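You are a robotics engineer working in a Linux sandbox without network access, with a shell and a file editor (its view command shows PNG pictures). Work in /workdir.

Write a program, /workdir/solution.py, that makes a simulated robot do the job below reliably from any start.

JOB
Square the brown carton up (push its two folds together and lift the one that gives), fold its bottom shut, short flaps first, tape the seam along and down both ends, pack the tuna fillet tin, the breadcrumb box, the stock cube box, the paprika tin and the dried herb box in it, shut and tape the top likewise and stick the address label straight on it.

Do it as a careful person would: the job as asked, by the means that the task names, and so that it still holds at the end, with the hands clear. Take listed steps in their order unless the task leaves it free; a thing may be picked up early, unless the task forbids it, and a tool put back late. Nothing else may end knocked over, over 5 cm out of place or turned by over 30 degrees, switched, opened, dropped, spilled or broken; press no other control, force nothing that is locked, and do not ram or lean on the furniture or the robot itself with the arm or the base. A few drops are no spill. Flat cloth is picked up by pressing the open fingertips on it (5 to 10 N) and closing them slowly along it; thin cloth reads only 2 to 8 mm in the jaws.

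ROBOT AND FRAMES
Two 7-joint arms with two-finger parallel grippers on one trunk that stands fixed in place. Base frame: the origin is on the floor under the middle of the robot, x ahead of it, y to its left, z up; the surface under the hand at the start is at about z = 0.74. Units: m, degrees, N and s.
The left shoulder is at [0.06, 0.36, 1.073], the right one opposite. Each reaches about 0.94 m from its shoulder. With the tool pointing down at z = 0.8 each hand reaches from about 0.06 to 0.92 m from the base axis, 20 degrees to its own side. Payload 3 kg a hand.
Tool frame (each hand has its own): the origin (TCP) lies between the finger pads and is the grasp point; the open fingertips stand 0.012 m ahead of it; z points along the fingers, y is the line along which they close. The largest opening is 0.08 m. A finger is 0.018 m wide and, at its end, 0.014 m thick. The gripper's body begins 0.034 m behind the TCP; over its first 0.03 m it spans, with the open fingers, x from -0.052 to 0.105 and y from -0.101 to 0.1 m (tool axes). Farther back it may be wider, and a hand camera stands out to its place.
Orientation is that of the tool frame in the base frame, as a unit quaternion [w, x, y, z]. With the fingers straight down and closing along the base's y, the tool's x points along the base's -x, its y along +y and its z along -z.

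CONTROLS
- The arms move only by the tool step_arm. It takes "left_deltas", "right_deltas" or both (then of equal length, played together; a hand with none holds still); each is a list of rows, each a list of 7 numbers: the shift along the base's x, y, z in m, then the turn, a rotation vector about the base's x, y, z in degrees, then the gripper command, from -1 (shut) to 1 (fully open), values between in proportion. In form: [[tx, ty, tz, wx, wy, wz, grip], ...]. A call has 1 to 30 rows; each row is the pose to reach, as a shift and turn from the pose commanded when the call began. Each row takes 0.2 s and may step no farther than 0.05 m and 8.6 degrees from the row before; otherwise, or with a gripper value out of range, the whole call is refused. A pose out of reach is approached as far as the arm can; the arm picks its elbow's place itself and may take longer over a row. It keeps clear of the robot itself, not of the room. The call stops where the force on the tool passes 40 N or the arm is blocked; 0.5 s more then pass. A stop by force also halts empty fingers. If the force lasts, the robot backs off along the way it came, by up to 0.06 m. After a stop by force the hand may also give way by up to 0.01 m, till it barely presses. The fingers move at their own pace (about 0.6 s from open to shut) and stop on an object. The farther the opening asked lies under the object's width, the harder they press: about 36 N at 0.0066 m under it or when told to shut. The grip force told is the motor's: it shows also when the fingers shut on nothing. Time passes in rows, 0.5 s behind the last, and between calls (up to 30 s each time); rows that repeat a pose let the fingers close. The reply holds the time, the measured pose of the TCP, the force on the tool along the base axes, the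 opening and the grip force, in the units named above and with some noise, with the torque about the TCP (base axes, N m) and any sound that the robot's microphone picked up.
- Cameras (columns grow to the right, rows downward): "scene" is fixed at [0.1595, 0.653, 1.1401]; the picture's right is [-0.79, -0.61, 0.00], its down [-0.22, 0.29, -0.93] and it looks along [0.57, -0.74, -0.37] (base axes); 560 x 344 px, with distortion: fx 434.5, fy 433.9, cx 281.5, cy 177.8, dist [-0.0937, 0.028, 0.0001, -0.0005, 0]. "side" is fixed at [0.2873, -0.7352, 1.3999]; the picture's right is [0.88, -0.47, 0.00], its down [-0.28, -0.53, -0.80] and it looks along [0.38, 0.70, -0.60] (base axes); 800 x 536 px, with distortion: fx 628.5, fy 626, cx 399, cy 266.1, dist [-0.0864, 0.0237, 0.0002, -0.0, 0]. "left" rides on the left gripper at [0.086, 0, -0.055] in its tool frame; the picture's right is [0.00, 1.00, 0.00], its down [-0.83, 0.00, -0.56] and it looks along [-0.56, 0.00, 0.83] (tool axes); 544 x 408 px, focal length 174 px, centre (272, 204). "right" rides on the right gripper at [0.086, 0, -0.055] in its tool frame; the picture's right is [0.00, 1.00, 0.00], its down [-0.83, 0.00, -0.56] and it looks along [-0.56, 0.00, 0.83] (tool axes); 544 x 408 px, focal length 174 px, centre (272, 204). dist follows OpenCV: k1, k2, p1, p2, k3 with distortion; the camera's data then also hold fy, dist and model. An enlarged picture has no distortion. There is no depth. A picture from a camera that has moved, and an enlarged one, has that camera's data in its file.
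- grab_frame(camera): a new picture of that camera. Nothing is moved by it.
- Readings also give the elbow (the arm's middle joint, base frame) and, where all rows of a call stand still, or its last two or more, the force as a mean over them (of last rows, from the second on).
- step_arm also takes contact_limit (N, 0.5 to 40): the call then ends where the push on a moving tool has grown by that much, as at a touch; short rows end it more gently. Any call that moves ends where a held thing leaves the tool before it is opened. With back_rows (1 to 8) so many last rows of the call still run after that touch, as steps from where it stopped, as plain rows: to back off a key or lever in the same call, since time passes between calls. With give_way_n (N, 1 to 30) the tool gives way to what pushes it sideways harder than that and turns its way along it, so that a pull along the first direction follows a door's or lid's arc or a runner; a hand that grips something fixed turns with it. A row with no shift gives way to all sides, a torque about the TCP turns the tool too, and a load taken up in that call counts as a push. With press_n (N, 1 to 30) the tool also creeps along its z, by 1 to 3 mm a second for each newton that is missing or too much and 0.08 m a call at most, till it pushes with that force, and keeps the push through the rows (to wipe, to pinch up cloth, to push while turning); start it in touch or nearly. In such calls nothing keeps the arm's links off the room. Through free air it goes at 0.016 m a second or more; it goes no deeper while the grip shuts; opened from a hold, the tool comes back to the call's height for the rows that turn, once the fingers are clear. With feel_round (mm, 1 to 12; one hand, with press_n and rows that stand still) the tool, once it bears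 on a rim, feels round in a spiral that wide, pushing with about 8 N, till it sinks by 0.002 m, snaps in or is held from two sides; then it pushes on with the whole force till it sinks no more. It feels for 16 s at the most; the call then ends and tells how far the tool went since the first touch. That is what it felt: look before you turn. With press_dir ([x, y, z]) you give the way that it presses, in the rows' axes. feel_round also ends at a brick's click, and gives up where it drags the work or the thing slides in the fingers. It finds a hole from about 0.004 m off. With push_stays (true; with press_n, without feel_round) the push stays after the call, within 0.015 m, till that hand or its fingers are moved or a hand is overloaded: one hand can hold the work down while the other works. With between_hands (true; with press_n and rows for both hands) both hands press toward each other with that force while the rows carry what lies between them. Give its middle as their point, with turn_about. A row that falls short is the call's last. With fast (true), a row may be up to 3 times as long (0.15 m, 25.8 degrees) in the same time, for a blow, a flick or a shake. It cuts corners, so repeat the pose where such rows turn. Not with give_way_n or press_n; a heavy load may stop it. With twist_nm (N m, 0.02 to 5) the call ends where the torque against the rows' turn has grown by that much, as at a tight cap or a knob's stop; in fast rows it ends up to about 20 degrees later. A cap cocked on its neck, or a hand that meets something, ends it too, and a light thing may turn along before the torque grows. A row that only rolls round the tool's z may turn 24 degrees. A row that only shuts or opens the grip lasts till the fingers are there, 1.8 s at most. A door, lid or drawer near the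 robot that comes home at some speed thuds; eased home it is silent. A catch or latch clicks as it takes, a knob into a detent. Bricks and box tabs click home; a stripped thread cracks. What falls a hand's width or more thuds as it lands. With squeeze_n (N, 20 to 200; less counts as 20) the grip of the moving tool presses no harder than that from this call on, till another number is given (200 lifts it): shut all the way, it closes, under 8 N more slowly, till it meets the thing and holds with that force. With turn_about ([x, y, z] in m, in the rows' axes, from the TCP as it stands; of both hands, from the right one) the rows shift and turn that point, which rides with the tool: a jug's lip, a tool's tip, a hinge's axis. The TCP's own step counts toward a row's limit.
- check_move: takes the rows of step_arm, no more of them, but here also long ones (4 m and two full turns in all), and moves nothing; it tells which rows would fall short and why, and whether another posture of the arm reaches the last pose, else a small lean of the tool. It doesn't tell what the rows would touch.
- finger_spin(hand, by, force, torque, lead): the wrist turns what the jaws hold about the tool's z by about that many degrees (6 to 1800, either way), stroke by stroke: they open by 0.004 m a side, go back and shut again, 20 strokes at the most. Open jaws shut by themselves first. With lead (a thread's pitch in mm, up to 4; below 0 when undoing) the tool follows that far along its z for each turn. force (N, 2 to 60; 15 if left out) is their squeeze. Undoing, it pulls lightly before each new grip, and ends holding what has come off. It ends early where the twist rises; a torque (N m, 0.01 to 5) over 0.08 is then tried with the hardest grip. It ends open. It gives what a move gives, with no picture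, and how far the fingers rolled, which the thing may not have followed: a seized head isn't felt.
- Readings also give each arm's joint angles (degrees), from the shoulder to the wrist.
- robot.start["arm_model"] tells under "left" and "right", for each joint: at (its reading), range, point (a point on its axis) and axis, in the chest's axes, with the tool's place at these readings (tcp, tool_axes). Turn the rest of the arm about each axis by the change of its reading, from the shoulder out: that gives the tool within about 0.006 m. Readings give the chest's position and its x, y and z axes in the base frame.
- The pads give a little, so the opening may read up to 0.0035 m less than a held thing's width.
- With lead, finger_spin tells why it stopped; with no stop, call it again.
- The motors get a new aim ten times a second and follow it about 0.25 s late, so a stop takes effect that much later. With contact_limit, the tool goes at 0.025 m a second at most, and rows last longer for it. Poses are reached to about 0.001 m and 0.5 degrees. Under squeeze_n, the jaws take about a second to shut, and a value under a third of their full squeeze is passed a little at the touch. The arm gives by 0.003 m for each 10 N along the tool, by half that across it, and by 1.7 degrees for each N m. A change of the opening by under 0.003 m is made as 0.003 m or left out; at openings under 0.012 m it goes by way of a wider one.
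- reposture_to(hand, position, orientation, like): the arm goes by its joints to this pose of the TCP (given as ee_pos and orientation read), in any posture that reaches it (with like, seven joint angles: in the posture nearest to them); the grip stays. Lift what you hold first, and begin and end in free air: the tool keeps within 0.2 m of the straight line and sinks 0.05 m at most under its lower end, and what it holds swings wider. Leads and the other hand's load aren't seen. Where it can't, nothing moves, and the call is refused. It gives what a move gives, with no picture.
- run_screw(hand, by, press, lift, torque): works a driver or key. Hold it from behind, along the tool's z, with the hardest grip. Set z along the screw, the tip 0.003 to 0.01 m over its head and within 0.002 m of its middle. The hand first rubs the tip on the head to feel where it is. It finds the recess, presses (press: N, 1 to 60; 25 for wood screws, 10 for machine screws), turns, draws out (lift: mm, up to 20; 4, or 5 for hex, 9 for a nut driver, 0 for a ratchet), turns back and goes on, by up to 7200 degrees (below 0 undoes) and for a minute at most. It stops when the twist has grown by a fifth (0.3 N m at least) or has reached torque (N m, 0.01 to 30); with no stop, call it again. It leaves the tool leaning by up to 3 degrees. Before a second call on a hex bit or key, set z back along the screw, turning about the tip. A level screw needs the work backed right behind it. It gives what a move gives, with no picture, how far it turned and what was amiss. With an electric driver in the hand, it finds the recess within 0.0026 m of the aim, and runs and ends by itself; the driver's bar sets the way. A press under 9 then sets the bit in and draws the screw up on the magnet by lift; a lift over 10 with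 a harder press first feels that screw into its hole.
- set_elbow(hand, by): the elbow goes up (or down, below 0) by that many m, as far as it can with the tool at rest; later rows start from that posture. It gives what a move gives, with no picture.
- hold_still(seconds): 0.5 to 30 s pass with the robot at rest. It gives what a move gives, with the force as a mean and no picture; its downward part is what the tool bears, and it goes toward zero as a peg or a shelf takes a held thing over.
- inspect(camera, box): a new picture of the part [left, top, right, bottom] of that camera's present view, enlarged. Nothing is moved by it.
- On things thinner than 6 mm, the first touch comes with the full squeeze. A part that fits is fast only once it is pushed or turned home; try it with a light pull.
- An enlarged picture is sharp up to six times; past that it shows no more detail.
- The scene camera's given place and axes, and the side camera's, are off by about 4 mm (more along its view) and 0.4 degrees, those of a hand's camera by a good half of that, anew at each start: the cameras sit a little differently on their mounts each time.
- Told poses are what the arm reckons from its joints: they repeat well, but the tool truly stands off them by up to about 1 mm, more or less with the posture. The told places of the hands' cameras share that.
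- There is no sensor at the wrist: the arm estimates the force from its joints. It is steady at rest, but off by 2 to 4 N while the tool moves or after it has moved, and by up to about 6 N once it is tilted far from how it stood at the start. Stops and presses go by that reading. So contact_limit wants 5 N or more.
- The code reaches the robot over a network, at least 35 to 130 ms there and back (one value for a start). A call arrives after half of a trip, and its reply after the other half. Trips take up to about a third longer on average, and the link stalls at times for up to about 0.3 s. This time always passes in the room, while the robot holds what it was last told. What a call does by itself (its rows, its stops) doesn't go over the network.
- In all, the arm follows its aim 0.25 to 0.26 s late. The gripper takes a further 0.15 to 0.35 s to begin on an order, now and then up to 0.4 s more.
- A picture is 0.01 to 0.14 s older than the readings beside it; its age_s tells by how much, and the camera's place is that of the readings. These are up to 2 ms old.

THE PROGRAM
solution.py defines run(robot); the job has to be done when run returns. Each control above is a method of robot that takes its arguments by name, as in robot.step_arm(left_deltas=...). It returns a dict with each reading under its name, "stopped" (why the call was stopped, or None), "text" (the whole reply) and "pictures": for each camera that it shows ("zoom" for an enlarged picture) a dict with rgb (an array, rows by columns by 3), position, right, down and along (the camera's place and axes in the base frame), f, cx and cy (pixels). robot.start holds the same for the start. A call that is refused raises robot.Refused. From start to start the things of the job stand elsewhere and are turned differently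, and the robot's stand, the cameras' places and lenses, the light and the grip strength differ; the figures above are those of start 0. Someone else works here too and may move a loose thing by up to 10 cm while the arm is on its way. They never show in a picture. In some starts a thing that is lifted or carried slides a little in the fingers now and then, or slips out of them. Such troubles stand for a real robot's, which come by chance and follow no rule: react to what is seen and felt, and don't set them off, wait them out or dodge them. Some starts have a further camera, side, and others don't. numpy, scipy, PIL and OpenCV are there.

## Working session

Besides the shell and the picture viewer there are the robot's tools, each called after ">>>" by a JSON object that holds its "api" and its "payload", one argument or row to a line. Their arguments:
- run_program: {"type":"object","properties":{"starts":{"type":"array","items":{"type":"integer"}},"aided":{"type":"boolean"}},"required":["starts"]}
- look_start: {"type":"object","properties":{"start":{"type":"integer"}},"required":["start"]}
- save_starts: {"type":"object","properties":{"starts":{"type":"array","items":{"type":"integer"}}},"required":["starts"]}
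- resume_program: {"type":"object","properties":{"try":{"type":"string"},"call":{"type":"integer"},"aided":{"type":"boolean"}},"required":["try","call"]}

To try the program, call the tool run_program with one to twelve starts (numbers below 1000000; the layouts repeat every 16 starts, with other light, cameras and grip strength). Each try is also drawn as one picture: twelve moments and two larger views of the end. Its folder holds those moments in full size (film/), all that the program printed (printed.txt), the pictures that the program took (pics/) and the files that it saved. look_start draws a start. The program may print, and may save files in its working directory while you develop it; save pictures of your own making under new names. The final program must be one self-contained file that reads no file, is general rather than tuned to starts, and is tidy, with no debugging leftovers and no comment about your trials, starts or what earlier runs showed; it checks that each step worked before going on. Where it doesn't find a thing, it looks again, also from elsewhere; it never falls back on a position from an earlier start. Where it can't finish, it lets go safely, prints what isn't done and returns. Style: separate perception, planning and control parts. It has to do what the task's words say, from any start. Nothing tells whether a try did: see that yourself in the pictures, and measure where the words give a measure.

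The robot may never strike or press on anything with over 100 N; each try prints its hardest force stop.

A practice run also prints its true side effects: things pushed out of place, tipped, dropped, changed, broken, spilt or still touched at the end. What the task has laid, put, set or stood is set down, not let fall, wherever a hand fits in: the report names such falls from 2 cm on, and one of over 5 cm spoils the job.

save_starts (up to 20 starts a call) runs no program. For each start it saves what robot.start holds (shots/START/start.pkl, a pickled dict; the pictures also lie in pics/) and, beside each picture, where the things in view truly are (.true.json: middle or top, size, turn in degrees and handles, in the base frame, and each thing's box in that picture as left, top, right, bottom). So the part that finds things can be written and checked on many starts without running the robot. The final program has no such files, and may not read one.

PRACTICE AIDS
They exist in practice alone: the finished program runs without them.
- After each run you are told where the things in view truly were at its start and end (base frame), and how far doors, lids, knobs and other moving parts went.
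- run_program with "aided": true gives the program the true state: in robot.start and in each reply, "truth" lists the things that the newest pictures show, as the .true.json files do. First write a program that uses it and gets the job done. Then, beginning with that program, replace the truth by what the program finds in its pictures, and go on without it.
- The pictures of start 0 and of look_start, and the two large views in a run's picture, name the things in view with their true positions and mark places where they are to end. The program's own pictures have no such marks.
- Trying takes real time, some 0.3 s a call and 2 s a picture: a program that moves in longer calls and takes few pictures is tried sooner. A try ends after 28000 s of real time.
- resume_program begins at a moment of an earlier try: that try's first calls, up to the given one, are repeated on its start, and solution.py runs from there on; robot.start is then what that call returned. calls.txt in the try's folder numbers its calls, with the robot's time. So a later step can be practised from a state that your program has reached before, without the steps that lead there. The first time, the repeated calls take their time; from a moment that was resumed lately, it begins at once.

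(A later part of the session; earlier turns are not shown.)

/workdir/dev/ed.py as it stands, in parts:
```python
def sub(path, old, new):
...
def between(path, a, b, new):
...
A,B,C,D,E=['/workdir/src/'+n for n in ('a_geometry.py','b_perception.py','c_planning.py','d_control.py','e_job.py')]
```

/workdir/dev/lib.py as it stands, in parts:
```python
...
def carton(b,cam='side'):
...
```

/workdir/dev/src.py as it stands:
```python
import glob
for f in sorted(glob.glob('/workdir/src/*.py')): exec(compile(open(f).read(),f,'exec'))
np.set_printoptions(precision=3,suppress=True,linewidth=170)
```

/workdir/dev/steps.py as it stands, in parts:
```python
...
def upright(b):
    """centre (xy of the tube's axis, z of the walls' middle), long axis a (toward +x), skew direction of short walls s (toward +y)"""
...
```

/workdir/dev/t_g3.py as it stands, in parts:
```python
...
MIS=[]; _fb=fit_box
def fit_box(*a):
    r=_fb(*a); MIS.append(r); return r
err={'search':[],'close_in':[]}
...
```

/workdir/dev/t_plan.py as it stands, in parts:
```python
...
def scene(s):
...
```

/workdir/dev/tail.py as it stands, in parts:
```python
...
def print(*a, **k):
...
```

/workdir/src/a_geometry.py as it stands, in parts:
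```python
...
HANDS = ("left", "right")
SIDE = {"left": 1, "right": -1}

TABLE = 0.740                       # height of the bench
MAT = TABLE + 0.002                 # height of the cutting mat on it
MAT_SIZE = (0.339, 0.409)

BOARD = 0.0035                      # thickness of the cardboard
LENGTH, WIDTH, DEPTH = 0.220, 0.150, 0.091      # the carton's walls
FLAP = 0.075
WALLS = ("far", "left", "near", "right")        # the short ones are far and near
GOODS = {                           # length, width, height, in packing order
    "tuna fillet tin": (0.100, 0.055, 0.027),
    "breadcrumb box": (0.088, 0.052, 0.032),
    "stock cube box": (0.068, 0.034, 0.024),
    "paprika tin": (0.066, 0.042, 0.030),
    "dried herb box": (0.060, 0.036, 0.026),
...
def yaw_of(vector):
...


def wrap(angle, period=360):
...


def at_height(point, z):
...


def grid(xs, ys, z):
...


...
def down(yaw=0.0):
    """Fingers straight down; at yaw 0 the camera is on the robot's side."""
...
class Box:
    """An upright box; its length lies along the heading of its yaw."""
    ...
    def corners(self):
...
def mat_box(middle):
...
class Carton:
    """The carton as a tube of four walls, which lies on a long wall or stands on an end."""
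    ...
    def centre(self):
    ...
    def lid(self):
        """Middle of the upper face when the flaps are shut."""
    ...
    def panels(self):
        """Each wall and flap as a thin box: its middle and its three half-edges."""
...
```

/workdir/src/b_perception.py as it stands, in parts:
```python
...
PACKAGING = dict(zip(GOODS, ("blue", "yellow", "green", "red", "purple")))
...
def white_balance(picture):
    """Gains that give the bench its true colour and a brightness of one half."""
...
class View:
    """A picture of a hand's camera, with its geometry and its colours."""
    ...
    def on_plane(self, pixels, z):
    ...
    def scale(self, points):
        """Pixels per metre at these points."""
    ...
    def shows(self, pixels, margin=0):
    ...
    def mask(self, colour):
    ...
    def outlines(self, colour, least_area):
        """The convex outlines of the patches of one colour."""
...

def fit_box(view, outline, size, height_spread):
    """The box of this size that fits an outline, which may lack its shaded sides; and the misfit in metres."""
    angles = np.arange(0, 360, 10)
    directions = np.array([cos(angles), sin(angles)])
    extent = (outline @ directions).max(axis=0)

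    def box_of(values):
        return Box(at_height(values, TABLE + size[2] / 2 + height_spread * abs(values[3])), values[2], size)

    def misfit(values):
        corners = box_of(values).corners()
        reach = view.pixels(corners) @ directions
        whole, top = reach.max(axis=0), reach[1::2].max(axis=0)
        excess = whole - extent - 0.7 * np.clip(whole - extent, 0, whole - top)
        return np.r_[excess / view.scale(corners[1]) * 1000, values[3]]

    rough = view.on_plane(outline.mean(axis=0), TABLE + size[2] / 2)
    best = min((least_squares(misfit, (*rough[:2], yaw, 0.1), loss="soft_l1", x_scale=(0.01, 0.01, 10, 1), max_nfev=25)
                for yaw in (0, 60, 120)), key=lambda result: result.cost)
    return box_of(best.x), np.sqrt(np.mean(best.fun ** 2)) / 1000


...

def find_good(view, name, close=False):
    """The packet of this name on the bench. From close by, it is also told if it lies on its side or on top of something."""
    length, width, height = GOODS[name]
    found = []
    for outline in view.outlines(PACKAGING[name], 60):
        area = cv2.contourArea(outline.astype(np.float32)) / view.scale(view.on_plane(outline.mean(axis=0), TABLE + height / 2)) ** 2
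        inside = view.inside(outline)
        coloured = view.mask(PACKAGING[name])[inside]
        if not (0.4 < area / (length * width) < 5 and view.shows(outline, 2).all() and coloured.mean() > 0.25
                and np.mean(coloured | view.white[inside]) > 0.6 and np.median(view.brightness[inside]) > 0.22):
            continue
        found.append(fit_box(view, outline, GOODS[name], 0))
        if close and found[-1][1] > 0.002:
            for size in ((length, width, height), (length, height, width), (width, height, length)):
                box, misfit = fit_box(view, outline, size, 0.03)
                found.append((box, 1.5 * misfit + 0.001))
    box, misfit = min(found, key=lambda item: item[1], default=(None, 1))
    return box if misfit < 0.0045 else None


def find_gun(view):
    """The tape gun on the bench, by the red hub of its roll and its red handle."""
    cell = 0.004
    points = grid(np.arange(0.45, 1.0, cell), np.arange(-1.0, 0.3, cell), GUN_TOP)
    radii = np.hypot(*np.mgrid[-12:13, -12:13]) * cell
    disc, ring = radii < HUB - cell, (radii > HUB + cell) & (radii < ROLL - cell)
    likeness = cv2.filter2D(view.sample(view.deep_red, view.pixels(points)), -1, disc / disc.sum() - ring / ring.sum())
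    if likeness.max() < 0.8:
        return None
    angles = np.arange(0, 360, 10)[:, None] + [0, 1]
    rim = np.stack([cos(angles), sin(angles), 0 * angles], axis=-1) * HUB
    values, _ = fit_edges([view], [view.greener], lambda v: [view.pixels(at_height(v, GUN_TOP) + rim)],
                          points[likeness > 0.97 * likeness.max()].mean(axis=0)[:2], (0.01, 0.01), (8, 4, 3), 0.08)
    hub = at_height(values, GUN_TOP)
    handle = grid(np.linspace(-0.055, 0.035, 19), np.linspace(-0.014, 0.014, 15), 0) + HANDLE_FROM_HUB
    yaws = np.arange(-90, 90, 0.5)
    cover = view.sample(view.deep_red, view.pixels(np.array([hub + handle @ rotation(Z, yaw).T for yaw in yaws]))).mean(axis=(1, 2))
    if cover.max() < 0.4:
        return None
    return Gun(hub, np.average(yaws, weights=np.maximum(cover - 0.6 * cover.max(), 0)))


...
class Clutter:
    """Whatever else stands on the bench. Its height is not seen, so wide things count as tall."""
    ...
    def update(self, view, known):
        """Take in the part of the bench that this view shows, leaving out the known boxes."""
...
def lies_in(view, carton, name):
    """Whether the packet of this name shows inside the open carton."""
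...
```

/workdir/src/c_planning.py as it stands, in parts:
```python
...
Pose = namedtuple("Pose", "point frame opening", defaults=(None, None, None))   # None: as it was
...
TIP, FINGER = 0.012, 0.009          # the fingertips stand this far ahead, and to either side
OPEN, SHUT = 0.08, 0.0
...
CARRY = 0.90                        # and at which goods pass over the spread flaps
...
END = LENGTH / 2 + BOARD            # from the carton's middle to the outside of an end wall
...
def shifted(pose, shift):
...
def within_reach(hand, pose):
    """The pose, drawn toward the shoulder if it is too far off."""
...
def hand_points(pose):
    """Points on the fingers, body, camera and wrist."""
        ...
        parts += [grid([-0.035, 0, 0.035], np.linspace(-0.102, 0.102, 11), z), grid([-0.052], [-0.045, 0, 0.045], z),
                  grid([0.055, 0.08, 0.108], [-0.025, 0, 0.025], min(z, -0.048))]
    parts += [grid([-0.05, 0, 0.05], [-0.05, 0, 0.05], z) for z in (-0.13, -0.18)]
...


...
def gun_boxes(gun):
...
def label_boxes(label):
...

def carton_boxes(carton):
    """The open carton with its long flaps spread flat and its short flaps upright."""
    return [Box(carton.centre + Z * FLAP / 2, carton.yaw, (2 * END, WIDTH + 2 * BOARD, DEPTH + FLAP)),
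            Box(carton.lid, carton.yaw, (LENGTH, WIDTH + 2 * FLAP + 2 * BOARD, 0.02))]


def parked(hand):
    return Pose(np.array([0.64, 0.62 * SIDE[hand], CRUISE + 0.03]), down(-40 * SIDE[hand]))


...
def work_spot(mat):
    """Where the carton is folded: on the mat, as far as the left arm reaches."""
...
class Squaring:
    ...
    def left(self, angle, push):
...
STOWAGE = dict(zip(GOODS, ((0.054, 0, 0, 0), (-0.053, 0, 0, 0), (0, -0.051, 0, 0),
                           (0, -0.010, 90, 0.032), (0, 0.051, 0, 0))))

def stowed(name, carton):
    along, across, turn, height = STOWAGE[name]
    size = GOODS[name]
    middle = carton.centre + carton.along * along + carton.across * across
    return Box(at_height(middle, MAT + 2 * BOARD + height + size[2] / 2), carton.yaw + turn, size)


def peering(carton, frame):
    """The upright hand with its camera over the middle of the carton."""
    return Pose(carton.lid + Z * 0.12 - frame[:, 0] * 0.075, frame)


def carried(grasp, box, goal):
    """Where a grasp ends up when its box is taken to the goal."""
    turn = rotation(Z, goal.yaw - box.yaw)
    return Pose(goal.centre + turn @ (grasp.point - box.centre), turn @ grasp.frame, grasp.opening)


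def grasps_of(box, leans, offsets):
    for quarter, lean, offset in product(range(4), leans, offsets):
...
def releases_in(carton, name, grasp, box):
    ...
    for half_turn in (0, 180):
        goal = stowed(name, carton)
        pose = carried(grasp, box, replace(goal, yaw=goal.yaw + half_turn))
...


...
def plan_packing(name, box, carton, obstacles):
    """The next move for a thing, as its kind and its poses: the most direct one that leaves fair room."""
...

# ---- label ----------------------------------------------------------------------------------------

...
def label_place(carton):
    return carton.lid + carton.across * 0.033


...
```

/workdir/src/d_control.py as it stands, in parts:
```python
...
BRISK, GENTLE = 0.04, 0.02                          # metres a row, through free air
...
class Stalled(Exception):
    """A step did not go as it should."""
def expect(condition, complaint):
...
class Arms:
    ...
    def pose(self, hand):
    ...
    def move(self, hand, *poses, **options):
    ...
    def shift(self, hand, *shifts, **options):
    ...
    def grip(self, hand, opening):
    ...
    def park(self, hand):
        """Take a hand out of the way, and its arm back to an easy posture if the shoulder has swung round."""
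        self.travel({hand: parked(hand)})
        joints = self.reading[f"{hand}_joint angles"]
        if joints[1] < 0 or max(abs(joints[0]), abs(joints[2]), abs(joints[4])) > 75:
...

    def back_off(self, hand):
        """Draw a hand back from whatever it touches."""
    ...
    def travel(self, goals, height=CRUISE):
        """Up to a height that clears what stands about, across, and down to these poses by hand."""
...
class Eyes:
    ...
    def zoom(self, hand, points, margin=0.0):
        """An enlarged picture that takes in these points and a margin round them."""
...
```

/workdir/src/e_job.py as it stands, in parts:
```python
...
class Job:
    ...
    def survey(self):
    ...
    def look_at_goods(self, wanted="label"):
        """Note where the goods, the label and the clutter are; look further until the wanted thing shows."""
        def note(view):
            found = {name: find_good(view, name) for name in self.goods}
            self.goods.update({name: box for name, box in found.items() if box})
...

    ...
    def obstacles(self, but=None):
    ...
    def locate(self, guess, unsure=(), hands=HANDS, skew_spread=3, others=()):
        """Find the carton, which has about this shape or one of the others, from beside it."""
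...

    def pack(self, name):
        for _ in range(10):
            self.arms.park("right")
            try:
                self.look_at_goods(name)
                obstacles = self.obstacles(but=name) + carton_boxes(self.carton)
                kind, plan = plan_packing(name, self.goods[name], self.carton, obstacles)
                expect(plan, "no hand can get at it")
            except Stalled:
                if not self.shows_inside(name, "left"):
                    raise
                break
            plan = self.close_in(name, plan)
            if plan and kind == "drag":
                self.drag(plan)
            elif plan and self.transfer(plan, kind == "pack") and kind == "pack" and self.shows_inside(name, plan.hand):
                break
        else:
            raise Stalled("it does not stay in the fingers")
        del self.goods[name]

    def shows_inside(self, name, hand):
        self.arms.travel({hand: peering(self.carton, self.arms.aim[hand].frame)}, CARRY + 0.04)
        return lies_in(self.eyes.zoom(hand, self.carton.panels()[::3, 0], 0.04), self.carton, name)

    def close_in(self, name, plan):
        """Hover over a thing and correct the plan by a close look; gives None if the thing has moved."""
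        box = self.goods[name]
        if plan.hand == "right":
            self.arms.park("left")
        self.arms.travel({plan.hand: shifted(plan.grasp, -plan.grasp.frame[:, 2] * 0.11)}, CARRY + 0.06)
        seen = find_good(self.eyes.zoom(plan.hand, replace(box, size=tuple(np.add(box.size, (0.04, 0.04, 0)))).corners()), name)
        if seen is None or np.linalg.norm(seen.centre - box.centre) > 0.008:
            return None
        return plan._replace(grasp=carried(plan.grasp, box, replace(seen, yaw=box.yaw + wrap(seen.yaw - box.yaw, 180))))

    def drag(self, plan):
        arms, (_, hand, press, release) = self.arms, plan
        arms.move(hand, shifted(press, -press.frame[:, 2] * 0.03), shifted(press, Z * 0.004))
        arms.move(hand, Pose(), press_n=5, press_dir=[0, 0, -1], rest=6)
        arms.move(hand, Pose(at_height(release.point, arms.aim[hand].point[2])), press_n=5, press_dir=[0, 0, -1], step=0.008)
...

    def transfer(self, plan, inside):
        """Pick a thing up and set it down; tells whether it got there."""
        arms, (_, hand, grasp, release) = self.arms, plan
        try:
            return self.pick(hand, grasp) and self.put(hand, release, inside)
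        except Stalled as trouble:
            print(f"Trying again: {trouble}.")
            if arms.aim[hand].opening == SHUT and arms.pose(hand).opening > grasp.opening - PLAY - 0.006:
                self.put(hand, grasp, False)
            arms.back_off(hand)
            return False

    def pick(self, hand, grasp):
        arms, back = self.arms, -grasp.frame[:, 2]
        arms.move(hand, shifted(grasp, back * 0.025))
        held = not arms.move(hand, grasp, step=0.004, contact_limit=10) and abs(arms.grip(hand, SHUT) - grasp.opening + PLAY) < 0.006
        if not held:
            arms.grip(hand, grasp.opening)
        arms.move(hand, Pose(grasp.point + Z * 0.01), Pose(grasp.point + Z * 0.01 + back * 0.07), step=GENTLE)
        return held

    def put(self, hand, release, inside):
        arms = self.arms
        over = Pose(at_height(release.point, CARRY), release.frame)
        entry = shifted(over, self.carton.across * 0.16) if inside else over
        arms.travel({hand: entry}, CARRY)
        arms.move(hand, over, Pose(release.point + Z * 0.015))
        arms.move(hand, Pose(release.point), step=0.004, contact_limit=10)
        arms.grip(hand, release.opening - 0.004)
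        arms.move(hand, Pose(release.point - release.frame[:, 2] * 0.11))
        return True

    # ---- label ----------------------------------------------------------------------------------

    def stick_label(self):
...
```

```bash
cd /workdir && cat dev/tail.py; cat dev/ed.py; cat dev/t_plan.py; cat dev/t_goods.py; time python dev/t_g3.py 077_start1 077_start5 078_start11 078_start14 078_start3 078_start6 076_start12
```

```text
# ------------------------------ dev tail ------------------------------
import pickle, time as _time
np.set_printoptions(precision=3, suppress=True, linewidth=200)
DATA = []; TRUTH = {}; CALLS = [0]
_print = print; LOG = open('log.txt', 'w')
def print(*a, **k):
    _print(*a, file=LOG, flush=True)
    if a and str(a[0]).startswith(('Could', 'Trying', 'FINISHED', 'Not done', '!!')): _print(f'[{CALLS[0]}]', *a)
class Spy:
    def __init__(s, r): s.r = r; s.start = r.start; s.Refused = r.Refused
    def __getattr__(s, n):
        def f(**k):
            CALLS[0] += 1
            out = getattr(s.r, n)(**k)
            if n in ('inspect', 'grab_frame'):
                TRUTH.clear(); TRUTH.update({t['name']: t for t in out.get('truth', [])})
                s.pic = next(iter(out['pictures'].values()))
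            elif n in ('step_arm', 'reposture_to', 'set_elbow'):
                import traceback
                who = [f.name for f in traceback.extract_stack() if hasattr(Job, f.name)]
                H = [h for h in HANDS if h + '_deltas' in k or k.get('hand') == h]
                o = ' '.join(f"{h[0].upper()} p{np.array(out[h+'_ee_pos'])} F{np.round(out[h+'_wrist_force']).astype(int)} o{out[h+'_opening']*1000:.0f} g{out[h+'_grasp_force']:.0f} q{','.join(str(round(q)) for q in out[h+'_joint angles'])}" for h in H)
                ex = [l[:150] for l in out['text'].splitlines() if l.startswith('heard') or 'out of reach' in l or 'itself' in l]
                print(f"  [{CALLS[0]}] {who[-1] if who else ''} {o}", *ex, (out['stopped'] or '')[:90])
            return out
        return f
def true_carton(T, guess):
    F = {k.split()[2] + ' ' + k.split()[3]: t for k, t in T.items() if k.startswith('brown carton') and k.endswith('flap')}
    if 'brown carton' not in T: return None
    C = T['brown carton']; f = np.array(C['centre'])
    sk = T['brown carton right wall']['now'] if 'brown carton right wall' in T else (180 - T['brown carton back wall']['now'] if 'brown carton back wall' in T else None)
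    if sk is None: return None
    u = heading(C['yaw'])
    if C['tilt'] < 30:
        m = f + u * WIDTH / 2 * cos(sk)
        return Carton(m[0], m[1], C['yaw'], sk, lying=True)
    on_flaps = f[2] > 0.83; end = 'bottom' if on_flaps else 'top'
    piv = {k.split()[0]: np.array(t['pivot']) for k, t in F.items()}
    for k, t in F.items():
        if k.endswith(end): piv[k.split()[0]] = np.array(t['pivot'])
    piv['front'] = f
    if 'brown carton back wall' in T: piv['back'] = np.array(T['brown carton back wall']['centre'])
    m = (piv['front'] + piv['back']) / 2 if 'back' in piv else (piv['left'] + piv['right']) / 2
    yaw = wrap(C['yaw'], 180)
    s = (piv['front'] - m) * [1, 1, 0]; s = unit(s) * np.sign(s[1])
    sk = sk if (heading(yaw) @ s > 0) == (sk < 90) else 180 - sk
    folds = list(guess.flaps)
    for k, t in F.items():
        if k.endswith(end):
            d = np.array(t['pivot']) - m
            name = ('left' if d[1] > 0 else 'right') if k.split()[0] in ('front', 'back') else ('far' if d[0] > 0 else 'near')
            folds[WALLS.index(name)] = t['now']
    return Carton(m[0], m[1], yaw, sk, on_flaps=on_flaps, flaps=tuple(folds))
SUPPORT = [0]; _fit = fit_carton
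def fit_carton(*a, **k):
    r = _fit(*a, **k); SUPPORT[0] = r[1]; return r
_fc = find_carton
def find_carton(*a, **k):
    r = _fc(*a, **k); SUPPORT[0] = r[1]; return r
def noisy(f):
    def g(*a, **k):
        r = f(*a, **k); print(f'   {f.__name__} [{CALLS[0]}]', np.array(r) if isinstance(r, Seat) else r); return r
    return g
find_seat, tape_cover, lies_in = map(noisy, (find_seat, tape_cover, lies_in))
def show(c):
    return 'None' if c is None else f"({c.x:.4f},{c.y:.4f}) yaw {c.yaw:.1f} skew {c.skew:.1f} flaps {np.round(c.flaps).astype(int)}"
def dev_run(robot, first=0, last=99, oracle=False, save=True, setup=None):
    spy = Spy(robot); job = Job(spy); pics = []
    for name in ('wide', 'zoom'):
        def wrapit(orig):
            def f(hand, *a):
                v = orig(hand, *a); import traceback
                who = [f.name for f in traceback.extract_stack() if hasattr(Job, f.name)]
                pics.append(dict(TRUTH))
                if save: DATA.append(dict(call=CALLS[0], who=who, hand=hand, picture=v.picture, truth=dict(TRUTH), mount=job.eyes.mounts[hand], gains=job.eyes.gains[hand], pose=tuple(job.arms.pose(hand)), mat=job.mat))
                return v
            return f
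        setattr(job.eyes, name, wrapit(getattr(job.eyes, name)))
    def spy_locate(orig):
        def f(*a, **k):
            pics.clear(); n = len(DATA); guess = a[0] if a else Carton(0, 0, 0)
            try: c = orig(*a, **k)
            except Stalled as e:
                if not oracle: raise
                print('   locate stalled', e); c = None
            T = {}
            for t in pics: T.update(t)
            t = true_carton(T, guess) if T else None
            if T and t is None or (T and not t.lying and sum(k.endswith('flap') for k in T) < 4 and oracle):
                spy.grab_frame(camera='scene'); T.update(TRUTH); t = true_carton(T, guess)
            print(f'   LOCATE [{CALLS[0]}] seen', show(c), f's{SUPPORT[0]:.2f} | true', show(t))
            for d in DATA[n:]: d['guess'] = guess.__dict__; d['true'] = t and t.__dict__; d['group'] = n
            if oracle and t: job.carton = c = t
            return c
        return f
    job.locate = spy_locate(job.locate); job.locate_flat = spy_locate(job.locate_flat)
    if setup: setup(job)
    t0 = _time.time()
    try:
        if 'experiment' in globals(): experiment(job)
        steps = job.steps()
        for i, (title, step) in list(enumerate(steps))[first:last + 1]:
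            print(f'== {i} {title} [{CALLS[0]}] t={job.arms.reading["t"]} real {_time.time()-t0:.0f}')
            pickle.dump(dict(mat=job.mat, mounts=job.eyes.mounts, gains=job.eyes.gains, carton=job.carton and job.carton.__dict__, gun=job.gun and tuple(job.gun), goods=list(job.goods)), open(f'state{i}.pkl', 'wb'))
            if not job.attempt(title, step): break
            if 'tape' in title:
                c = job.carton
                for sign in (-1, 1):
                    job.arms.travel({'right': within_reach('right', Pose(c.lid + c.along * sign * 0.11 + Z * 0.09, down(90 + 90 * sign)))}, c.lid[2] + 0.15)
                    job.eyes.zoom('right', Box(c.lid + c.along * sign * END - Z * 0.03, 0, (0.03, 0.16, 0.1)).corners()); DATA[-1]['who'] = ['endcheck']; DATA[-1]['carton'] = c.__dict__
                job.arms.park('right')
        else:
            if first < 99: job.let_go(); print('FINISHED', CALLS[0])
    finally:
        if save: pickle.dump(DATA, open('data.pkl', 'wb'))
        print('\n'.join(['.' * 150] * 0))
def resumed(path, park=False):
    def setup(job):
        S = pickle.load(open(path, 'rb')); job.mat = S['mat']; job.eyes.mounts = S['mounts']; job.eyes.gains = S['gains']
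        job.carton = S['carton'] and Carton(**S['carton']); job.gun = Gun(*S['gun'])
        for h in HANDS:
            if job.arms.reading[h + '_grasp_force'] > 3: job.arms.aim[h] = job.arms.aim[h]._replace(opening=0.0)
        job.goods = dict.fromkeys(S['goods']); job.clutter = Clutter(job.mat)
        if park:
            for h in HANDS: job.arms.park(h)
    return setup
def sub(path, old, new):
    s=open(path).read(); assert s.count(old)==1,(path,old,s.count(old)); open(path,'w').write(s.replace(old,new))
def between(path, a, b, new):
    s=open(path).read(); assert s.count(a)==1,(a,s.count(a)); i=s.index(a); j=s.index(b,i) if b else len(s); open(path,'w').write(s[:i]+new+s[j:])
A,B,C,D,E=['/workdir/src/'+n for n in ('a_geometry.py','b_perception.py','c_planning.py','d_control.py','e_job.py')]
from data import *
from layouts import things
from src import *
import time,sys
def scene(s):
    D=survey(s); T=things(s)
    for t in D:
        for x in D[t][1].values(): T.setdefault(x['name'],x)
    goods={n:Box(np.array(T[n]['centre']),T[n]['yaw'],GOODS[n]) for n in GOODS}
    t=T['red tape gun']; gun=Gun(at_height(t['centre'],GUN_TOP)+rotation(Z,t['yaw'])@[0.04,0.009,0],t['yaw'])
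    t=T['address label']; label=Box(np.array(t['centre']),t['yaw']+90,(*LABEL,0.001))
    mat=np.array([0.697,-0.18+{0:0,8:0,4:-.05,11:-.15,12:-.15,14:-.2}.get(s,-.1),MAT])
    fixed=gun_boxes(gun)+label_boxes(label)+[Box(np.array([0.65,mat[1]+0.63,0.768]),0,(0.15,0.22,0.056)),Box(np.array([0.97,mat[1],0.76]),0,(0.15,0.4,0.04)),Box(np.array([1.02,mat[1],0.8]),0,(0.15,0.4,0.12))]
    return goods,gun,label,mat,fixed
if __name__=='__main__':
  for s in map(int,sys.argv[1:]) if sys.argv[1:] else range(16):
    goods,gun,label,mat,fixed=scene(s); ob=fixed+list(goods.values()); t0=time.time()
    flat,slide=plan_squaring(mat,ob); p=Squaring(flat,slide)
    cl=lambda poses:round(1000*clearance(np.concatenate([hand_points(q) for q in poses]),ob))
    rc=lambda h,poses:round(1000*min(spare_reach(h,q) for q in poses))
    print(s,'flat',round(flat.x,3),round(flat.y-mat[1],3),slide,'clear L',cl([p.left(2,-0.012)]),cl([p.left(a,0) for a in p.ANGLES]),'R',cl([p.right(2,-0.012)]),'reach',rc('left',[p.left(a,0) for a in p.ANGLES]),round(time.time()-t0,1),end=' | ')
    w=work_spot(mat); up=Carton(w[0],w[1],0,92.5); bt=Carton(w[0],w[1],0,87.5,on_flaps=True)
    q=[clamping(up.centre+X*0.04+Z*0.026,0,10,g) for g in(0,0.012)]+[clamping(up.centre+Z*0.105,0,-80,0.015)]
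    print('clamp',[cl([x[h] for x in q]) for h in HANDS],'spread',[cl([spreading(up,h,a,0.05) for a in(90,130,165)]) for h in HANDS],'long',[cl([shifted(folding_long(up,h,-111),Y*SIDE[h]*0.03)]) for h in HANDS],
      'reach',rc('left',[shifted(spreading(bt,'left',0,0.058,0.012),Z*0.04)]),rc('left',[folding_long(bt,'left',90),on_lid(bt,0.02,0.055,0)]),rc('left',[clamping(np.array([w[0]+0.04,w[1],z]),0,r,0)['left'] for z,r in((0.815,10),(0.94,-50),(0.94,10),(0.94,40),(0.93,-80))]))
    left=dict(goods); print('    ',end='')
    for n in GOODS:
        b=left.pop(n); ob=fixed+list(left.values())+carton_boxes(up); t0=time.time()
        room,tr=plan_packing(n,b,up,ob); o=f'{n[:4]} {room*1000:.0f}'
        if tr: o+=tr.hand[0]
        if room<0.004:
            room,tr=plan_relay(n,b,up,ob,mat); o+=f' RELAY {room*1000:.0f}'
            if tr: o+=f'{tr.hand[0]} lean{np.degrees(np.arccos(-tr.grasp.frame[2,2])):.0f} to {tr.release.point[:2]}'
        print(o,f'({time.time()-t0:.1f}s)',end=' | ')
    print()
from data import *
from layouts import things
from src import *
E=[];cl=[]
for s in range(16):
    D=survey(s); T=things(s); G={h:white_balance(D['wide_'+h][0]) for h in HANDS}; V=lambda t,h,m=np.zeros(6):View(D[t][0],G[h],m)
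    for t in D:
        for x in D[t][1].values(): T.setdefault(x['name'],x)
    mat=find_mat(V('wide_right','right'))
    M,mat2=calibrate_mounts([V('wide_right','right'),V('wide_left','left'),V('flat','right')],['right','left','right'],mat)
    for tag in('goods','goods2'):
        v=V(tag,'left',M['left']); known=[]
        for n in GOODS:
            b=find_good(v,n); e=b and (np.linalg.norm(b.centre-T[n]['centre'])*1000,abs(wrap(b.yaw-T[n]['yaw'],180)))
            if b: E.append(e); known.append(b)
            if b is None or e[0]>6 or e[1]>6: print(s,tag,n,e and np.round(e,1),T[n]['centre'])
        g=find_label(v,0.815); t=T['address label']
        if g is None or np.linalg.norm(g.centre-t['centre'])>.007: print(s,tag,'label',g and g.centre-t['centre'])
        elif tag=='goods2': c=Clutter(mat2); c.update(v,known+label_boxes(g)+[mat_box(mat2)]); cl.append((c.taken*255).astype(np.uint8))
    for tag in('wide_right','gun'):
        g=find_gun(V(tag,'right',M['right'])); t=T['red tape gun']
        e=g and (np.linalg.norm((g.hub-t['centre']-rotation(Z,t['yaw'])@[0.04,0.009,0])[:2])*1000,abs(g.yaw-t['yaw']))
        if g is None or e[0]>5 or e[1]>3: print(s,tag,'gun',e and np.round(e,1))
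print(np.percentile(E,[50,90,100],axis=0))
sheet(cl,8,190)
FALSE 077_start5 293 search paprika tin [1.216 0.717 0.755] [ 3.449 15.208]
FALSE 078_start11 263 search breadcrumb box [ 0.929 -0.215  0.756] [11.9    3.969]
FALSE 078_start11 280 search breadcrumb box [ 0.93  -0.216  0.756] [14.516  3.498]
FALSE 078_start11 315 search breadcrumb box [ 0.931 -0.215  0.756] [9.768 3.505]
FALSE 078_start11 329 search breadcrumb box [ 0.932 -0.216  0.756] [12.125  3.558]
FALSE 078_start11 463 search breadcrumb box [ 0.931 -0.215  0.756] [12.16   3.949]
FALSE 078_start14 341 search paprika tin [1.222 0.633 0.755] [ 4.346  7.502 18.412]
MISS 078_start14 495 search dried herb box [0.637, -0.262, 0.758] []
ERR 078_start3 10 search dried herb box [ 5.73  -3.781 -1.   ] 4 (0.06, 0.036, 0.026) [1.282]
ERR 078_start3 212 search dried herb box [ 5.353 -3.446 -1.   ] 4 (0.06, 0.036, 0.026) [1.257]
ERR 078_start3 229 search dried herb box [ 5.246 -2.78  -1.   ] 4 (0.06, 0.036, 0.026) [1.533]
ERR 078_start3 243 search dried herb box [ 6.092 -3.724 -1.   ] 5 (0.06, 0.036, 0.026) [1.329]
ERR 078_start3 260 search dried herb box [ 5.544 -3.759 -1.   ] 4 (0.06, 0.036, 0.026) [1.237]
FALSE 078_start3 278 search breadcrumb box [ 1.177 -0.16   0.756] [3.693 5.571 4.217 8.025]
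ERR 078_start3 278 search dried herb box [ 5.002 -3.182 -1.   ] 5 (0.06, 0.036, 0.026) [1.549]
FALSE 078_start3 295 search breadcrumb box [ 1.169 -0.159  0.756] [ 3.505  6.217 12.695  6.933]
ERR 078_start3 295 search dried herb box [ 6.817 -4.108 -1.   ] 5 (0.06, 0.036, 0.026) [1.326]
FALSE 078_start3 322 search breadcrumb box [ 0.971 -0.109  0.756] [3.679 6.419 4.76  3.486]
FALSE 078_start6 317 search paprika tin [1.218 0.724 0.755] [ 4.498  8.74  15.151]
FALSE 078_start6 335 search tuna fillet tin [ 1.032 -0.095  0.753] [ 4.379 30.215 22.593 23.535 24.317 24.542 27.116]
FALSE 078_start6 353 search tuna fillet tin [ 1.036 -0.1    0.753] [ 4.091 30.19  22.634 23.104 23.738 24.781 26.512]
FALSE 078_start6 353 search paprika tin [1.218 0.721 0.755] [ 4.338 14.222]
FALSE 078_start6 371 search tuna fillet tin [ 1.03  -0.095  0.753] [ 4.006 33.224 22.64  23.6   23.899 24.812 26.112]
FALSE 078_start6 389 search tuna fillet tin [ 1.039 -0.099  0.753] [ 3.32  33.972 21.704 23.564 23.985 24.68  26.531]
FALSE 078_start6 407 search paprika tin [1.221 0.724 0.755] [ 3.289  8.241 13.868]
FALSE 078_start6 425 search tuna fillet tin [ 1.037 -0.098  0.753] [ 3.756 33.319 20.818 23.252 24.288 25.223 26.406]
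FALSE 078_start6 425 search paprika tin [1.222 0.722 0.755] [ 4.194 14.664]
FALSE 078_start6 443 search tuna fillet tin [ 1.044 -0.1    0.753] [ 3.251 30.142 22.9   23.797 24.7   26.386]
FALSE 078_start6 443 search paprika tin [1.225 0.733 0.755] [ 4.468 16.408]
FALSE 078_start6 486 search paprika tin [1.221 0.725 0.755] [ 4.084 15.46 ]
FALSE 078_start6 504 search paprika tin [1.221 0.724 0.755] [3.734]
FALSE 078_start6 554 search paprika tin [1.226 0.736 0.755] [ 4.313 13.646]
FALSE 078_start6 572 search tuna fillet tin [ 1.038 -0.099  0.753] [ 4.22  32.54  21.471 22.98  23.728 24.703 26.713]
FALSE 078_start6 590 search paprika tin [1.225 0.728 0.755] [3.809]
ERR 076_start12 10 search stock cube box [-6.909 -4.761  0.   ] 0 (0.068, 0.034, 0.024) [ 1.24  11.199 16.421]
ERR 076_start12 248 search stock cube box [-6.622 -4.434  0.   ] 0 (0.068, 0.034, 0.024) [ 1.304 11.674]
ERR 076_start12 258 search stock cube box [-6.659 -4.319  0.   ] 0 (0.068, 0.034, 0.024) [ 1.264 10.825]
ERR 076_start12 275 search stock cube box [-6.181 -4.654  0.   ] 0 (0.068, 0.034, 0.024) [ 1.325 10.847 16.808]
ERR 076_start12 290 search stock cube box [-6.533 -4.213  0.   ] 1 (0.068, 0.034, 0.024) [ 1.385 12.013]
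ERR 076_start12 309 search stock cube box [-6.198 -4.547  0.   ] 1 (0.068, 0.034, 0.024) [ 1.343 11.747]
ERR 076_start12 324 search stock cube box [-5.845 -4.482  0.   ] 0 (0.068, 0.034, 0.024) [ 1.317 11.909]
ERR 076_start12 333 search stock cube box [-4.871 -4.95   0.   ] 0 (0.068, 0.034, 0.024) [ 1.248 11.486]
ERR 076_start12 342 search stock cube box [-3.417 -3.658  0.   ] 1 (0.068, 0.034, 0.024) [ 1.079 11.158]
FALSE 076_start12 407 search breadcrumb box [ 0.937 -0.202  0.756] [17.615  3.363]
search 253 mean [-0.207 -0.326 -0.073  0.206  1.09 ] std [2.371 1.637 0.428 1.261 0.399] max [6.909 4.95  2.    5.321 2.749]
close_in 84 mean [-0.201  0.041 -0.048 -0.084  1.15 ] std [1.486 1.689 0.434 0.516 0.763] max [4.549 4.148 2.    2.888 3.178]
real	0m39.170s
user	0m38.359s
sys	0m0.490s
```

```bash
cd /workdir && cat > /tmp/e.py <<'EOF'
exec(open('/workdir/dev/ed.py').read())
sub(B,'''def fit_box(view, outline, size, height_spread):
    """The box of this size that fits an outline, which may lack its shaded sides; and the misfit in metres."""''','''def fit_box(view, outline, size, height_spread=0.0, shaded=0.0):
    """The box of this size that fits an outline, which may lack this share of its sides; and the misfit in metres."""''')
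sub(B,"whole - extent - 0.7 * np.clip","whole - extent - shaded * np.clip")
between(B,'def find_good(','def find_gun(','''def find_good(view, name, close=False):
    """The packet of this name on the bench. From close by, it is also told if it lies on its side or on something."""
    length, width, height = GOODS[name]
    found = []
    for outline in view.outlines(PACKAGING[name], 60):
        middle = view.on_plane(outline.mean(axis=0), TABLE + height / 2)
        area = cv2.contourArea(outline.astype(np.float32)) / view.scale(middle) ** 2
        inside = view.inside(outline)
        coloured = view.mask(PACKAGING[name])[inside]
        if not (0.4 < area / (length * width) < 5 and middle[0] < WORKTOP[1] and view.shows(outline, 2).all()
                and coloured.mean() > 0.25 and np.mean(coloured | view.white[inside]) > 0.6
                and np.median(view.brightness[inside]) > 0.22):
            continue
        found.append(fit_box(view, outline, GOODS[name], shaded=0.3))
        if close and found[-1][1] > 0.002:
            found.append(fit_box(view, outline, GOODS[name], shaded=0.7))
        if close and found[-1][1] > 0.002:
            for size in ((length, width, height), (length, height, width), (width, height, length)):
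                box, misfit = fit_box(view, outline, size, 0.03, 0.7)
                found.append((box, 1.5 * misfit + 0.001))
    box, misfit = min(found, key=lambda item: item[1], default=(None, 1))
    return box if misfit < 0.0045 else None


''')
sub(A,"MAT_SIZE = (0.339, 0.409)\n","MAT_SIZE = (0.339, 0.409)\nWORKTOP = (0.50, 0.915)             # the stretch of x where loose things lie\n")
EOF
python /tmp/e.py; sed -i 's/def fit_box(\*a):/def fit_box(*a,**k):/; s/r=_fb(\*a);/r=_fb(*a,**k);/' dev/t_g3.py; python dev/t_g3.py 077_start1 077_start5 078_start11 078_start14 078_start3 078_start6 076_start12; cd dev; python t_goods.py
```

```text
MISS 078_start14 495 search dried herb box [0.637, -0.262, 0.758] []
ERR 078_start3 10 search dried herb box [ 6.266 -4.452 -1.   ] 4 (0.06, 0.036, 0.026) [1.661]
ERR 078_start3 212 search dried herb box [ 6.077 -4.284 -1.   ] 4 (0.06, 0.036, 0.026) [1.723]
ERR 078_start3 229 search dried herb box [ 6.149 -3.818 -1.   ] 4 (0.06, 0.036, 0.026) [2.102]
ERR 078_start3 243 search dried herb box [ 6.842 -4.654 -1.   ] 5 (0.06, 0.036, 0.026) [1.891]
ERR 078_start3 260 search dried herb box [ 6.119 -4.46  -1.   ] 4 (0.06, 0.036, 0.026) [1.774]
ERR 078_start3 278 search dried herb box [ 5.805 -3.998 -1.   ] 4 (0.06, 0.036, 0.026) [2.269]
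ERR 078_start3 295 search dried herb box [ 7.5  -5.08 -1.  ] 4 (0.06, 0.036, 0.026) [1.854]
ERR 076_start12 10 search stock cube box [-4.705 -4.116  0.   ] 2 (0.068, 0.034, 0.024) [ 2.048 12.076 17.601]
ERR 076_start12 248 search stock cube box [-4.642 -3.956  0.   ] 1 (0.068, 0.034, 0.024) [ 2.114 12.364]
ERR 076_start12 258 search stock cube box [-4.648 -3.743  0.   ] 1 (0.068, 0.034, 0.024) [ 2.148 11.628]
ERR 076_start12 275 search stock cube box [-4.279 -4.08   0.   ] 1 (0.068, 0.034, 0.024) [ 2.059 11.684 17.966]
ERR 076_start12 290 search stock cube box [-4.43  -3.823  0.   ] 2 (0.068, 0.034, 0.024) [ 2.156 12.955]
ERR 076_start12 309 search stock cube box [-4.147 -4.051  0.   ] 2 (0.068, 0.034, 0.024) [ 2.1   12.036]
ERR 076_start12 324 search stock cube box [-3.944 -4.063  0.   ] 1 (0.068, 0.034, 0.024) [ 2.022 12.722]
ERR 076_start12 333 search stock cube box [-3.451 -4.144  0.   ] 0 (0.068, 0.034, 0.024) [ 1.958 12.096]
search 253 mean [ 0.398 -0.589 -0.073  0.331  1.521] std [2.1   1.538 0.428 1.212 0.436] max [7.5   5.08  2.    5.019 2.749]
close_in 84 mean [ 0.142  0.09  -0.048 -0.022  1.361] std [1.237 1.523 0.434 0.512 0.667] max [3.287 3.432 2.    2.081 3.178]
0 goods2 tuna fillet tin None [0.571, 0.208, 0.753]
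0 gun gun [5.3 0.7]
2 goods2 dried herb box None [0.556, 0.008, 0.753]
3 goods dried herb box [7.1 4.2] [0.882, -0.127, 0.754]
3 goods2 tuna fillet tin None [0.588, 0.155, 0.753]
3 goods2 dried herb box [7.9 6.6] [0.882, -0.127, 0.754]
3 wide_right gun [5.9 0.4]
5 goods2 stock cube box None [0.554, 0.002, 0.752]
5 gun gun None
6 goods stock cube box None [0.537, -0.009, 0.752]
6 goods2 tuna fillet tin None [0.569, 0.104, 0.753]
6 goods2 stock cube box None [0.537, -0.009, 0.752]
8 goods2 tuna fillet tin None [0.563, 0.253, 0.753]
9 goods2 stock cube box None [0.562, 0.006, 0.752]
9 wide_right gun [5.5 0.1]
10 goods2 stock cube box None [0.558, 0.019, 0.752]
10 wide_right gun [5.  0.4]
11 goods2 stock cube box None [0.564, -0.014, 0.752]
11 wide_right gun [6.8 0.7]
12 goods2 paprika tin None [0.572, -0.064, 0.755]
12 goods2 dried herb box None [0.734, -0.083, 0.753]
13 wide_right gun [5.9 0.5]
14 goods stock cube box None [0.546, -0.128, 0.752]
14 goods label None
14 goods2 stock cube box None [0.546, -0.128, 0.752]
15 goods paprika tin [2.7 6.2] [0.655, -0.015, 0.755]
15 goods2 tuna fillet tin None [0.57, 0.141, 0.753]
[[2.079 0.552]
 [4.379 1.956]
 [7.922 6.594]]
```

```bash
cd /workdir && cat > /tmp/e.py <<'EOF'
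exec(open('/workdir/dev/ed.py').read())
# hand model
sub(C,"grid([0.055, 0.08, 0.108], [-0.025, 0, 0.025], min(z, -0.048))]","grid([0.055, 0.08, 0.108 if z > -0.06 else 0.122], [-0.025, 0, 0.025], min(z, -0.048))]")
between(C,'def carton_boxes(','def parked(','''def carton_boxes(carton):
    """The open carton with its long flaps spread flat and its short flaps upright."""
    short = [Box(carton.lid + carton.along * LENGTH / 2 * end + Z * FLAP / 2, carton.yaw, (0.016, WIDTH, FLAP)) for end in (-1, 1)]
    return [Box(carton.centre, carton.yaw, (2 * END, WIDTH + 2 * BOARD, DEPTH)),
            Box(carton.lid, carton.yaw, (LENGTH, WIDTH + 2 * FLAP + 2 * BOARD, 0.014)), *short]


''')
sub(C,'''def stowed(name, carton):
    along, across, turn, height = STOWAGE[name]
    size = GOODS[name]
''','''def stowed(name, size, carton):
    along, across, turn, height = STOWAGE[name]
''')
sub(C,"goal = stowed(name, carton)","goal = stowed(name, box.size, carton)")
sub(C,'''def peering(carton, frame):
    """The upright hand with its camera over the middle of the carton."""
    return Pose(carton.lid + Z * 0.12 - frame[:, 0] * 0.075, frame)
''','''def peering(carton, frame):
    """The upright hand with its camera over the middle of the carton."""
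    return Pose(carton.lid + Z * 0.12 - frame[:, 0] * 0.075, frame)


def shoving(carton, y):
    """Poses of the fingers inside a long wall that slide the open carton to this y and straighten it."""
    way = np.sign(y - carton.y)
    goal = replace(carton, y=y, yaw=0)
    return [Pose(at.lid + at.across * way * (WIDTH / 2 - FINGER - gap) - Z * 0.004, down(at.yaw + 90), 0.06)
            for at, gap in ((carton, 0.015), (carton, 0), (goal, 0), (goal, 0.015))]
''')
sub(C,"return carton.lid + carton.across * 0.033","return carton.lid + carton.across * 0.030")
sub(B,'''def find_good(view, name, close=False):
    """The packet of this name on the bench. From close by, it is also told if it lies on its side or on something."""''','''def find_good(view, name, thorough=False):
    """The packet of this name on the bench; a thorough search also finds it on its side or on top of something."""''')
s=open(B).read().replace("if close and found","if thorough and found"); open(B,'w').write(s)

sub(E,"found = {name: find_good(view, name) for name in self.goods}","found = {name: find_good(view, name, name == wanted) for name in self.goods}")
between(E,'    def pack(self, name):','    def drag(self, plan):','''    def pack(self, name):
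        spot = work_spot(self.mat)
        for _ in range(10):
            kind, plan = self.approach(name)
            if plan and kind == "drag":
                self.drag(plan)
            elif plan:
                if self.transfer(plan, kind == "pack") and self.shows_inside(name, plan.hand):
                    break
            elif self.shows_inside(name, "right"):
                break
            else:
                self.shove(spot[1] - 0.1 if self.carton.y > spot[1] - 0.05 else spot[1])
        else:
            raise Stalled("it does not get into the carton")
        if abs(self.carton.y - spot[1]) > 0.03:
            self.shove(spot[1])
        del self.goods[name]

    def approach(self, name):
        """Hover over a thing with the next move for it planned, as its kind and its poses; or give None twice."""
        with suppress(Stalled):
            for _ in range(4):
                self.arms.park("right")
                self.look_at_goods(name)
                for _ in range(2):
                    box = self.goods[name]
                    kind, plan = plan_packing(name, box, self.carton, self.obstacles(but=name) + carton_boxes(self.carton))
                    expect(plan, "no hand can get at it")
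                    seen = self.look_closely(name, plan)
                    if seen is None or np.linalg.norm(seen.centre - box.centre) > 0.025:
                        break
                    if seen.size == box.size and np.linalg.norm(seen.centre - box.centre) < 0.006:
                        seen = replace(seen, yaw=box.yaw + wrap(seen.yaw - box.yaw, 180))
                        return kind, plan._replace(grasp=carried(plan.grasp, box, seen))
                    self.goods[name] = seen
        return None, None

    def look_closely(self, name, plan):
        box = self.goods[name]
        self.arms.park(OTHER[plan.hand])
        self.arms.travel({plan.hand: shifted(plan.grasp, -plan.grasp.frame[:, 2] * 0.11)}, CARRY + 0.06)
        return find_good(self.eyes.zoom(plan.hand, replace(box, size=tuple(np.add(box.size, (0.05, 0.05, 0)))).corners()), name, True)

    def shows_inside(self, name, hand):
        self.arms.park(OTHER[hand])
        frame = self.arms.aim[hand].frame if self.arms.aim[hand].frame[2, 2] < -0.99 else down()
        self.arms.travel({hand: within_reach(hand, peering(self.carton, frame))}, CARRY + 0.04)
        return lies_in(self.eyes.zoom(hand, self.carton.panels()[::3, 0], 0.04), self.carton, name)

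    def shove(self, y):
        """Slide the open carton aside, to get at what lies under its flap, or back."""
        arms, path = self.arms, shoving(self.carton, y)
        arms.park("left")
        arms.travel({"right": shifted(path[0], Z * 0.045)})
        expect(not arms.move("right", path[0], step=0.004, contact_limit=10), "the hand does not fit between the flaps")
        arms.move("right", *path[1:], step=0.008)
        arms.shift("right", Z * 0.12)
        self.locate(replace(self.carton, y=y, yaw=0))

''')
between(E,'    def transfer(self, plan, inside):','    # ---- label ---','''    def transfer(self, plan, inside):
        """Pick a thing up and set it down; tells whether it may now be in the carton."""
        arms, (_, hand, grasp, release) = self.arms, plan
        try:
            self.pick(hand, grasp)
            self.put(hand, release, inside)
        except Stalled as trouble:
            print(f"Trying again: {trouble}.")
            if arms.aim[hand].opening == SHUT and arms.pose(hand).opening > 0.018:
                self.put(hand, grasp, False)
                self.locate(self.carton, WALLS)
            arms.back_off(hand)
            return False
        return inside

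    def pick(self, hand, grasp):
        arms, back = self.arms, -grasp.frame[:, 2]
        arms.move(hand, shifted(grasp, back * 0.025))
        expect(not arms.move(hand, grasp, step=0.004, contact_limit=10), "the fingers land on something")
        expect(arms.grip(hand, SHUT) > 0.018, "the fingers shut on nothing")
        arms.move(hand, Pose(grasp.point + Z * 0.01), Pose(grasp.point + Z * 0.01 + back * 0.07), step=GENTLE)

    def put(self, hand, release, inside):
        arms = self.arms
        over = Pose(at_height(release.point, max(CARRY, release.point[2] + 0.03)), release.frame)
        arms.travel({hand: shifted(over, self.carton.across * 0.16) if inside else over}, CARRY)
        arms.move(hand, over, Pose(at_height(over.point, 0.88) if inside else release.point + Z * 0.015))
        arms.move(hand, Pose(release.point), step=0.005, contact_limit=10)
        expect(arms.pose(hand).opening > 0.018, "it has slipped out of the fingers")
        expect(not inside or arms.pose(hand).point[2] < self.carton.lid[2], "the hand does not fit between the flaps")
        arms.grip(hand, release.opening - 0.004)
        arms.move(hand, Pose(release.point - release.frame[:, 2] * 0.11))

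''')
sub(A,'SIDE = {"left": 1, "right": -1}\n','SIDE = {"left": 1, "right": -1}\nOTHER = {"left": "right", "right": "left"}\n')
sub(D,'''        self.travel({hand: parked(hand)})
''','''        if np.linalg.norm(self.aim[hand].point - parked(hand).point) < 0.005:
            return
        self.travel({hand: parked(hand)})
''')
EOF
python /tmp/e.py; cat > dev/t_pack.py <<'EOF'
from t_plan import *
for s in map(int,sys.argv[1:]) if sys.argv[1:] else range(16):
    goods,gun,label,mat,fixed=scene(s); D=survey(s); G=white_balance(D['wide_left'][0]); v=View(D['goods2'][0],G,np.zeros(6))
    c=Clutter(mat); c.update(v,list(goods.values())+label_boxes(label)+[mat_box(mat)])
    w=work_spot(mat); up=Carton(w[0],w[1],0,92.5); left=dict(goods); print(s,end=' ')
    for n in GOODS:
        b=left.pop(n); ob=[c]+gun_boxes(gun)+label_boxes(label)+list(left.values())+carton_boxes(up); t0=time.time(); print(n[:4],end=' ')
        for k in range(4):
            kind,tr=plan_packing(n,b,up,ob)
            if not tr: print('NONE',end=' '); break
            print(f'{kind if kind!="pack" else ""}{tr.room*1000:.0f}{tr.hand[0]}',end=' ')
            if kind=='pack':
                print(f'm{1000*(0.11-np.abs((hand_points(tr.release)-up.centre)@up.along).max()):.0f}',end=' '); break
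            turn=tr.release.frame@tr.grasp.frame.T
            b=Box(tr.release.point+turn@(b.centre-tr.grasp.point),b.yaw+yaw_of(turn[:,0]),b.size)
            print(f'L{np.degrees(np.arccos(-tr.grasp.frame[2,2])):.0f}>{b.centre[0]:.2f},{b.centre[1]-mat[1]:.2f}',end=' ')
        print(f'({time.time()-t0:.0f}s)' if time.time()-t0>1 else '',end='| ')
    print()
EOF
cd dev; python t_pack.py
```

```text
0 tuna 11r m4 | brea drag12l L12>0.69,0.46 12l m5 (2s)| stoc 9r m8 | papr 12r m8 | drie relay8l L0>0.56,0.28 11l m8 (3s)| 
1 tuna 11r m4 | brea drag12l L0>0.65,0.39 12r m5 (2s)| stoc 9r m8 | papr 12r m8 | drie relay7l L18>0.56,0.21 11r m8 (3s)| 
2 tuna 11r m4 | brea drag12l L12>0.64,0.43 12r m5 (2s)| stoc relay9l L0>0.56,0.40 9r m8 (2s)| papr relay12l L0>0.56,0.40 12r m8 (3s)| drie 11r m8 | 
3 tuna 11r m4 | brea relay12l L0>0.66,0.42 12r m5 (2s)| stoc 9r m8 | papr 11r m8 | drie drag8r L24>0.86,0.17 relay8r L18>0.56,0.24 12r m8 (4s)| 
4 tuna drag11l L0>0.57,0.40 11r m4 (3s)| brea relay12l L0>0.56,0.40 12r m5 (2s)| stoc 9r m8 | papr 12r m8 | drie 7r m8 | 
5 tuna 9r m10 | brea drag12l L12>0.64,0.45 12r m5 (2s)| stoc 9r m8 | papr 6r m8 | drie relay7r L18>0.56,0.28 11r m8 (3s)| 
6 tuna 11r m4 | brea relay9l L0>0.56,0.42 9r m5 (2s)| stoc 9r m8 | papr drag12r L12>0.79,0.21 relay12r L0>0.56,0.40 12r m8 (8s)| drie relay11l L0>0.56,0.28 11r m8 (3s)| 
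7 tuna 11r m4 | brea 12r m5 | stoc 9r m8 | papr 12r m8 | drie drag10l L24>0.72,0.30 11r m8 (4s)| 
8 tuna 11r m10 | brea 9l m5 | stoc 9r m8 | papr 11r m8 | drie relay11l L0>0.56,0.28 11l m8 (3s)| 
9 tuna 11r m4 | brea drag12l L0>0.69,0.40 12r m5 (3s)| stoc relay9l L0>0.56,0.40 9r m8 (3s)| papr 7r m8 | drie relay11l L0>0.56,0.28 11r m8 (3s)| 
10 tuna 11r m4 | brea relay9l L0>0.56,0.42 9r m5 (2s)| stoc 9r m8 | papr 12r m8 | drie relay7l L18>0.56,0.24 11r m8 (2s)| 
11 tuna 11r m4 | brea drag9l L24>0.80,0.45 relay9l L0>0.66,0.42 9r m5 (2s)| stoc 9r m8 | papr 12r m8 | drie drag7l L24>0.73,0.32 10r m8 (2s)| 
12 tuna 11r m4 | brea relay11r L18>0.56,0.39 12r m5 (3s)| stoc drag1l L12>0.80,0.47 drag9l L0>0.73,0.43 relay9l L0>0.56,0.39 9r m8 (5s)| papr relay12l L0>0.56,0.30 12r m8 (4s)| drie drag10l L24>0.69,0.32 relay11l L0>0.56,0.30 11r m8 (5s)| 
13 tuna 11r m4 | brea 12r m5 | stoc relay9l L0>0.56,0.36 9r m8 (3s)| papr 12r m8 | drie relay11l L0>0.56,0.21 11r m8 (3s)| 
14 tuna 11r m4 | brea 12r m5 | stoc drag7l L36>0.55,0.33 9r m8 (2s)| papr 8r m8 | drie drag7l L24>0.71,0.33 9r m8 (2s)| 
15 tuna 11r m4 | brea drag9l L0>0.68,0.42 relay9l L0>0.56,0.40 11r m5 (4s)| stoc 9r m8 | papr relay12l L0>0.56,0.28 12r m8 (4s)| drie relay7l L18>0.56,0.24 11r m8 (2s)| 
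```

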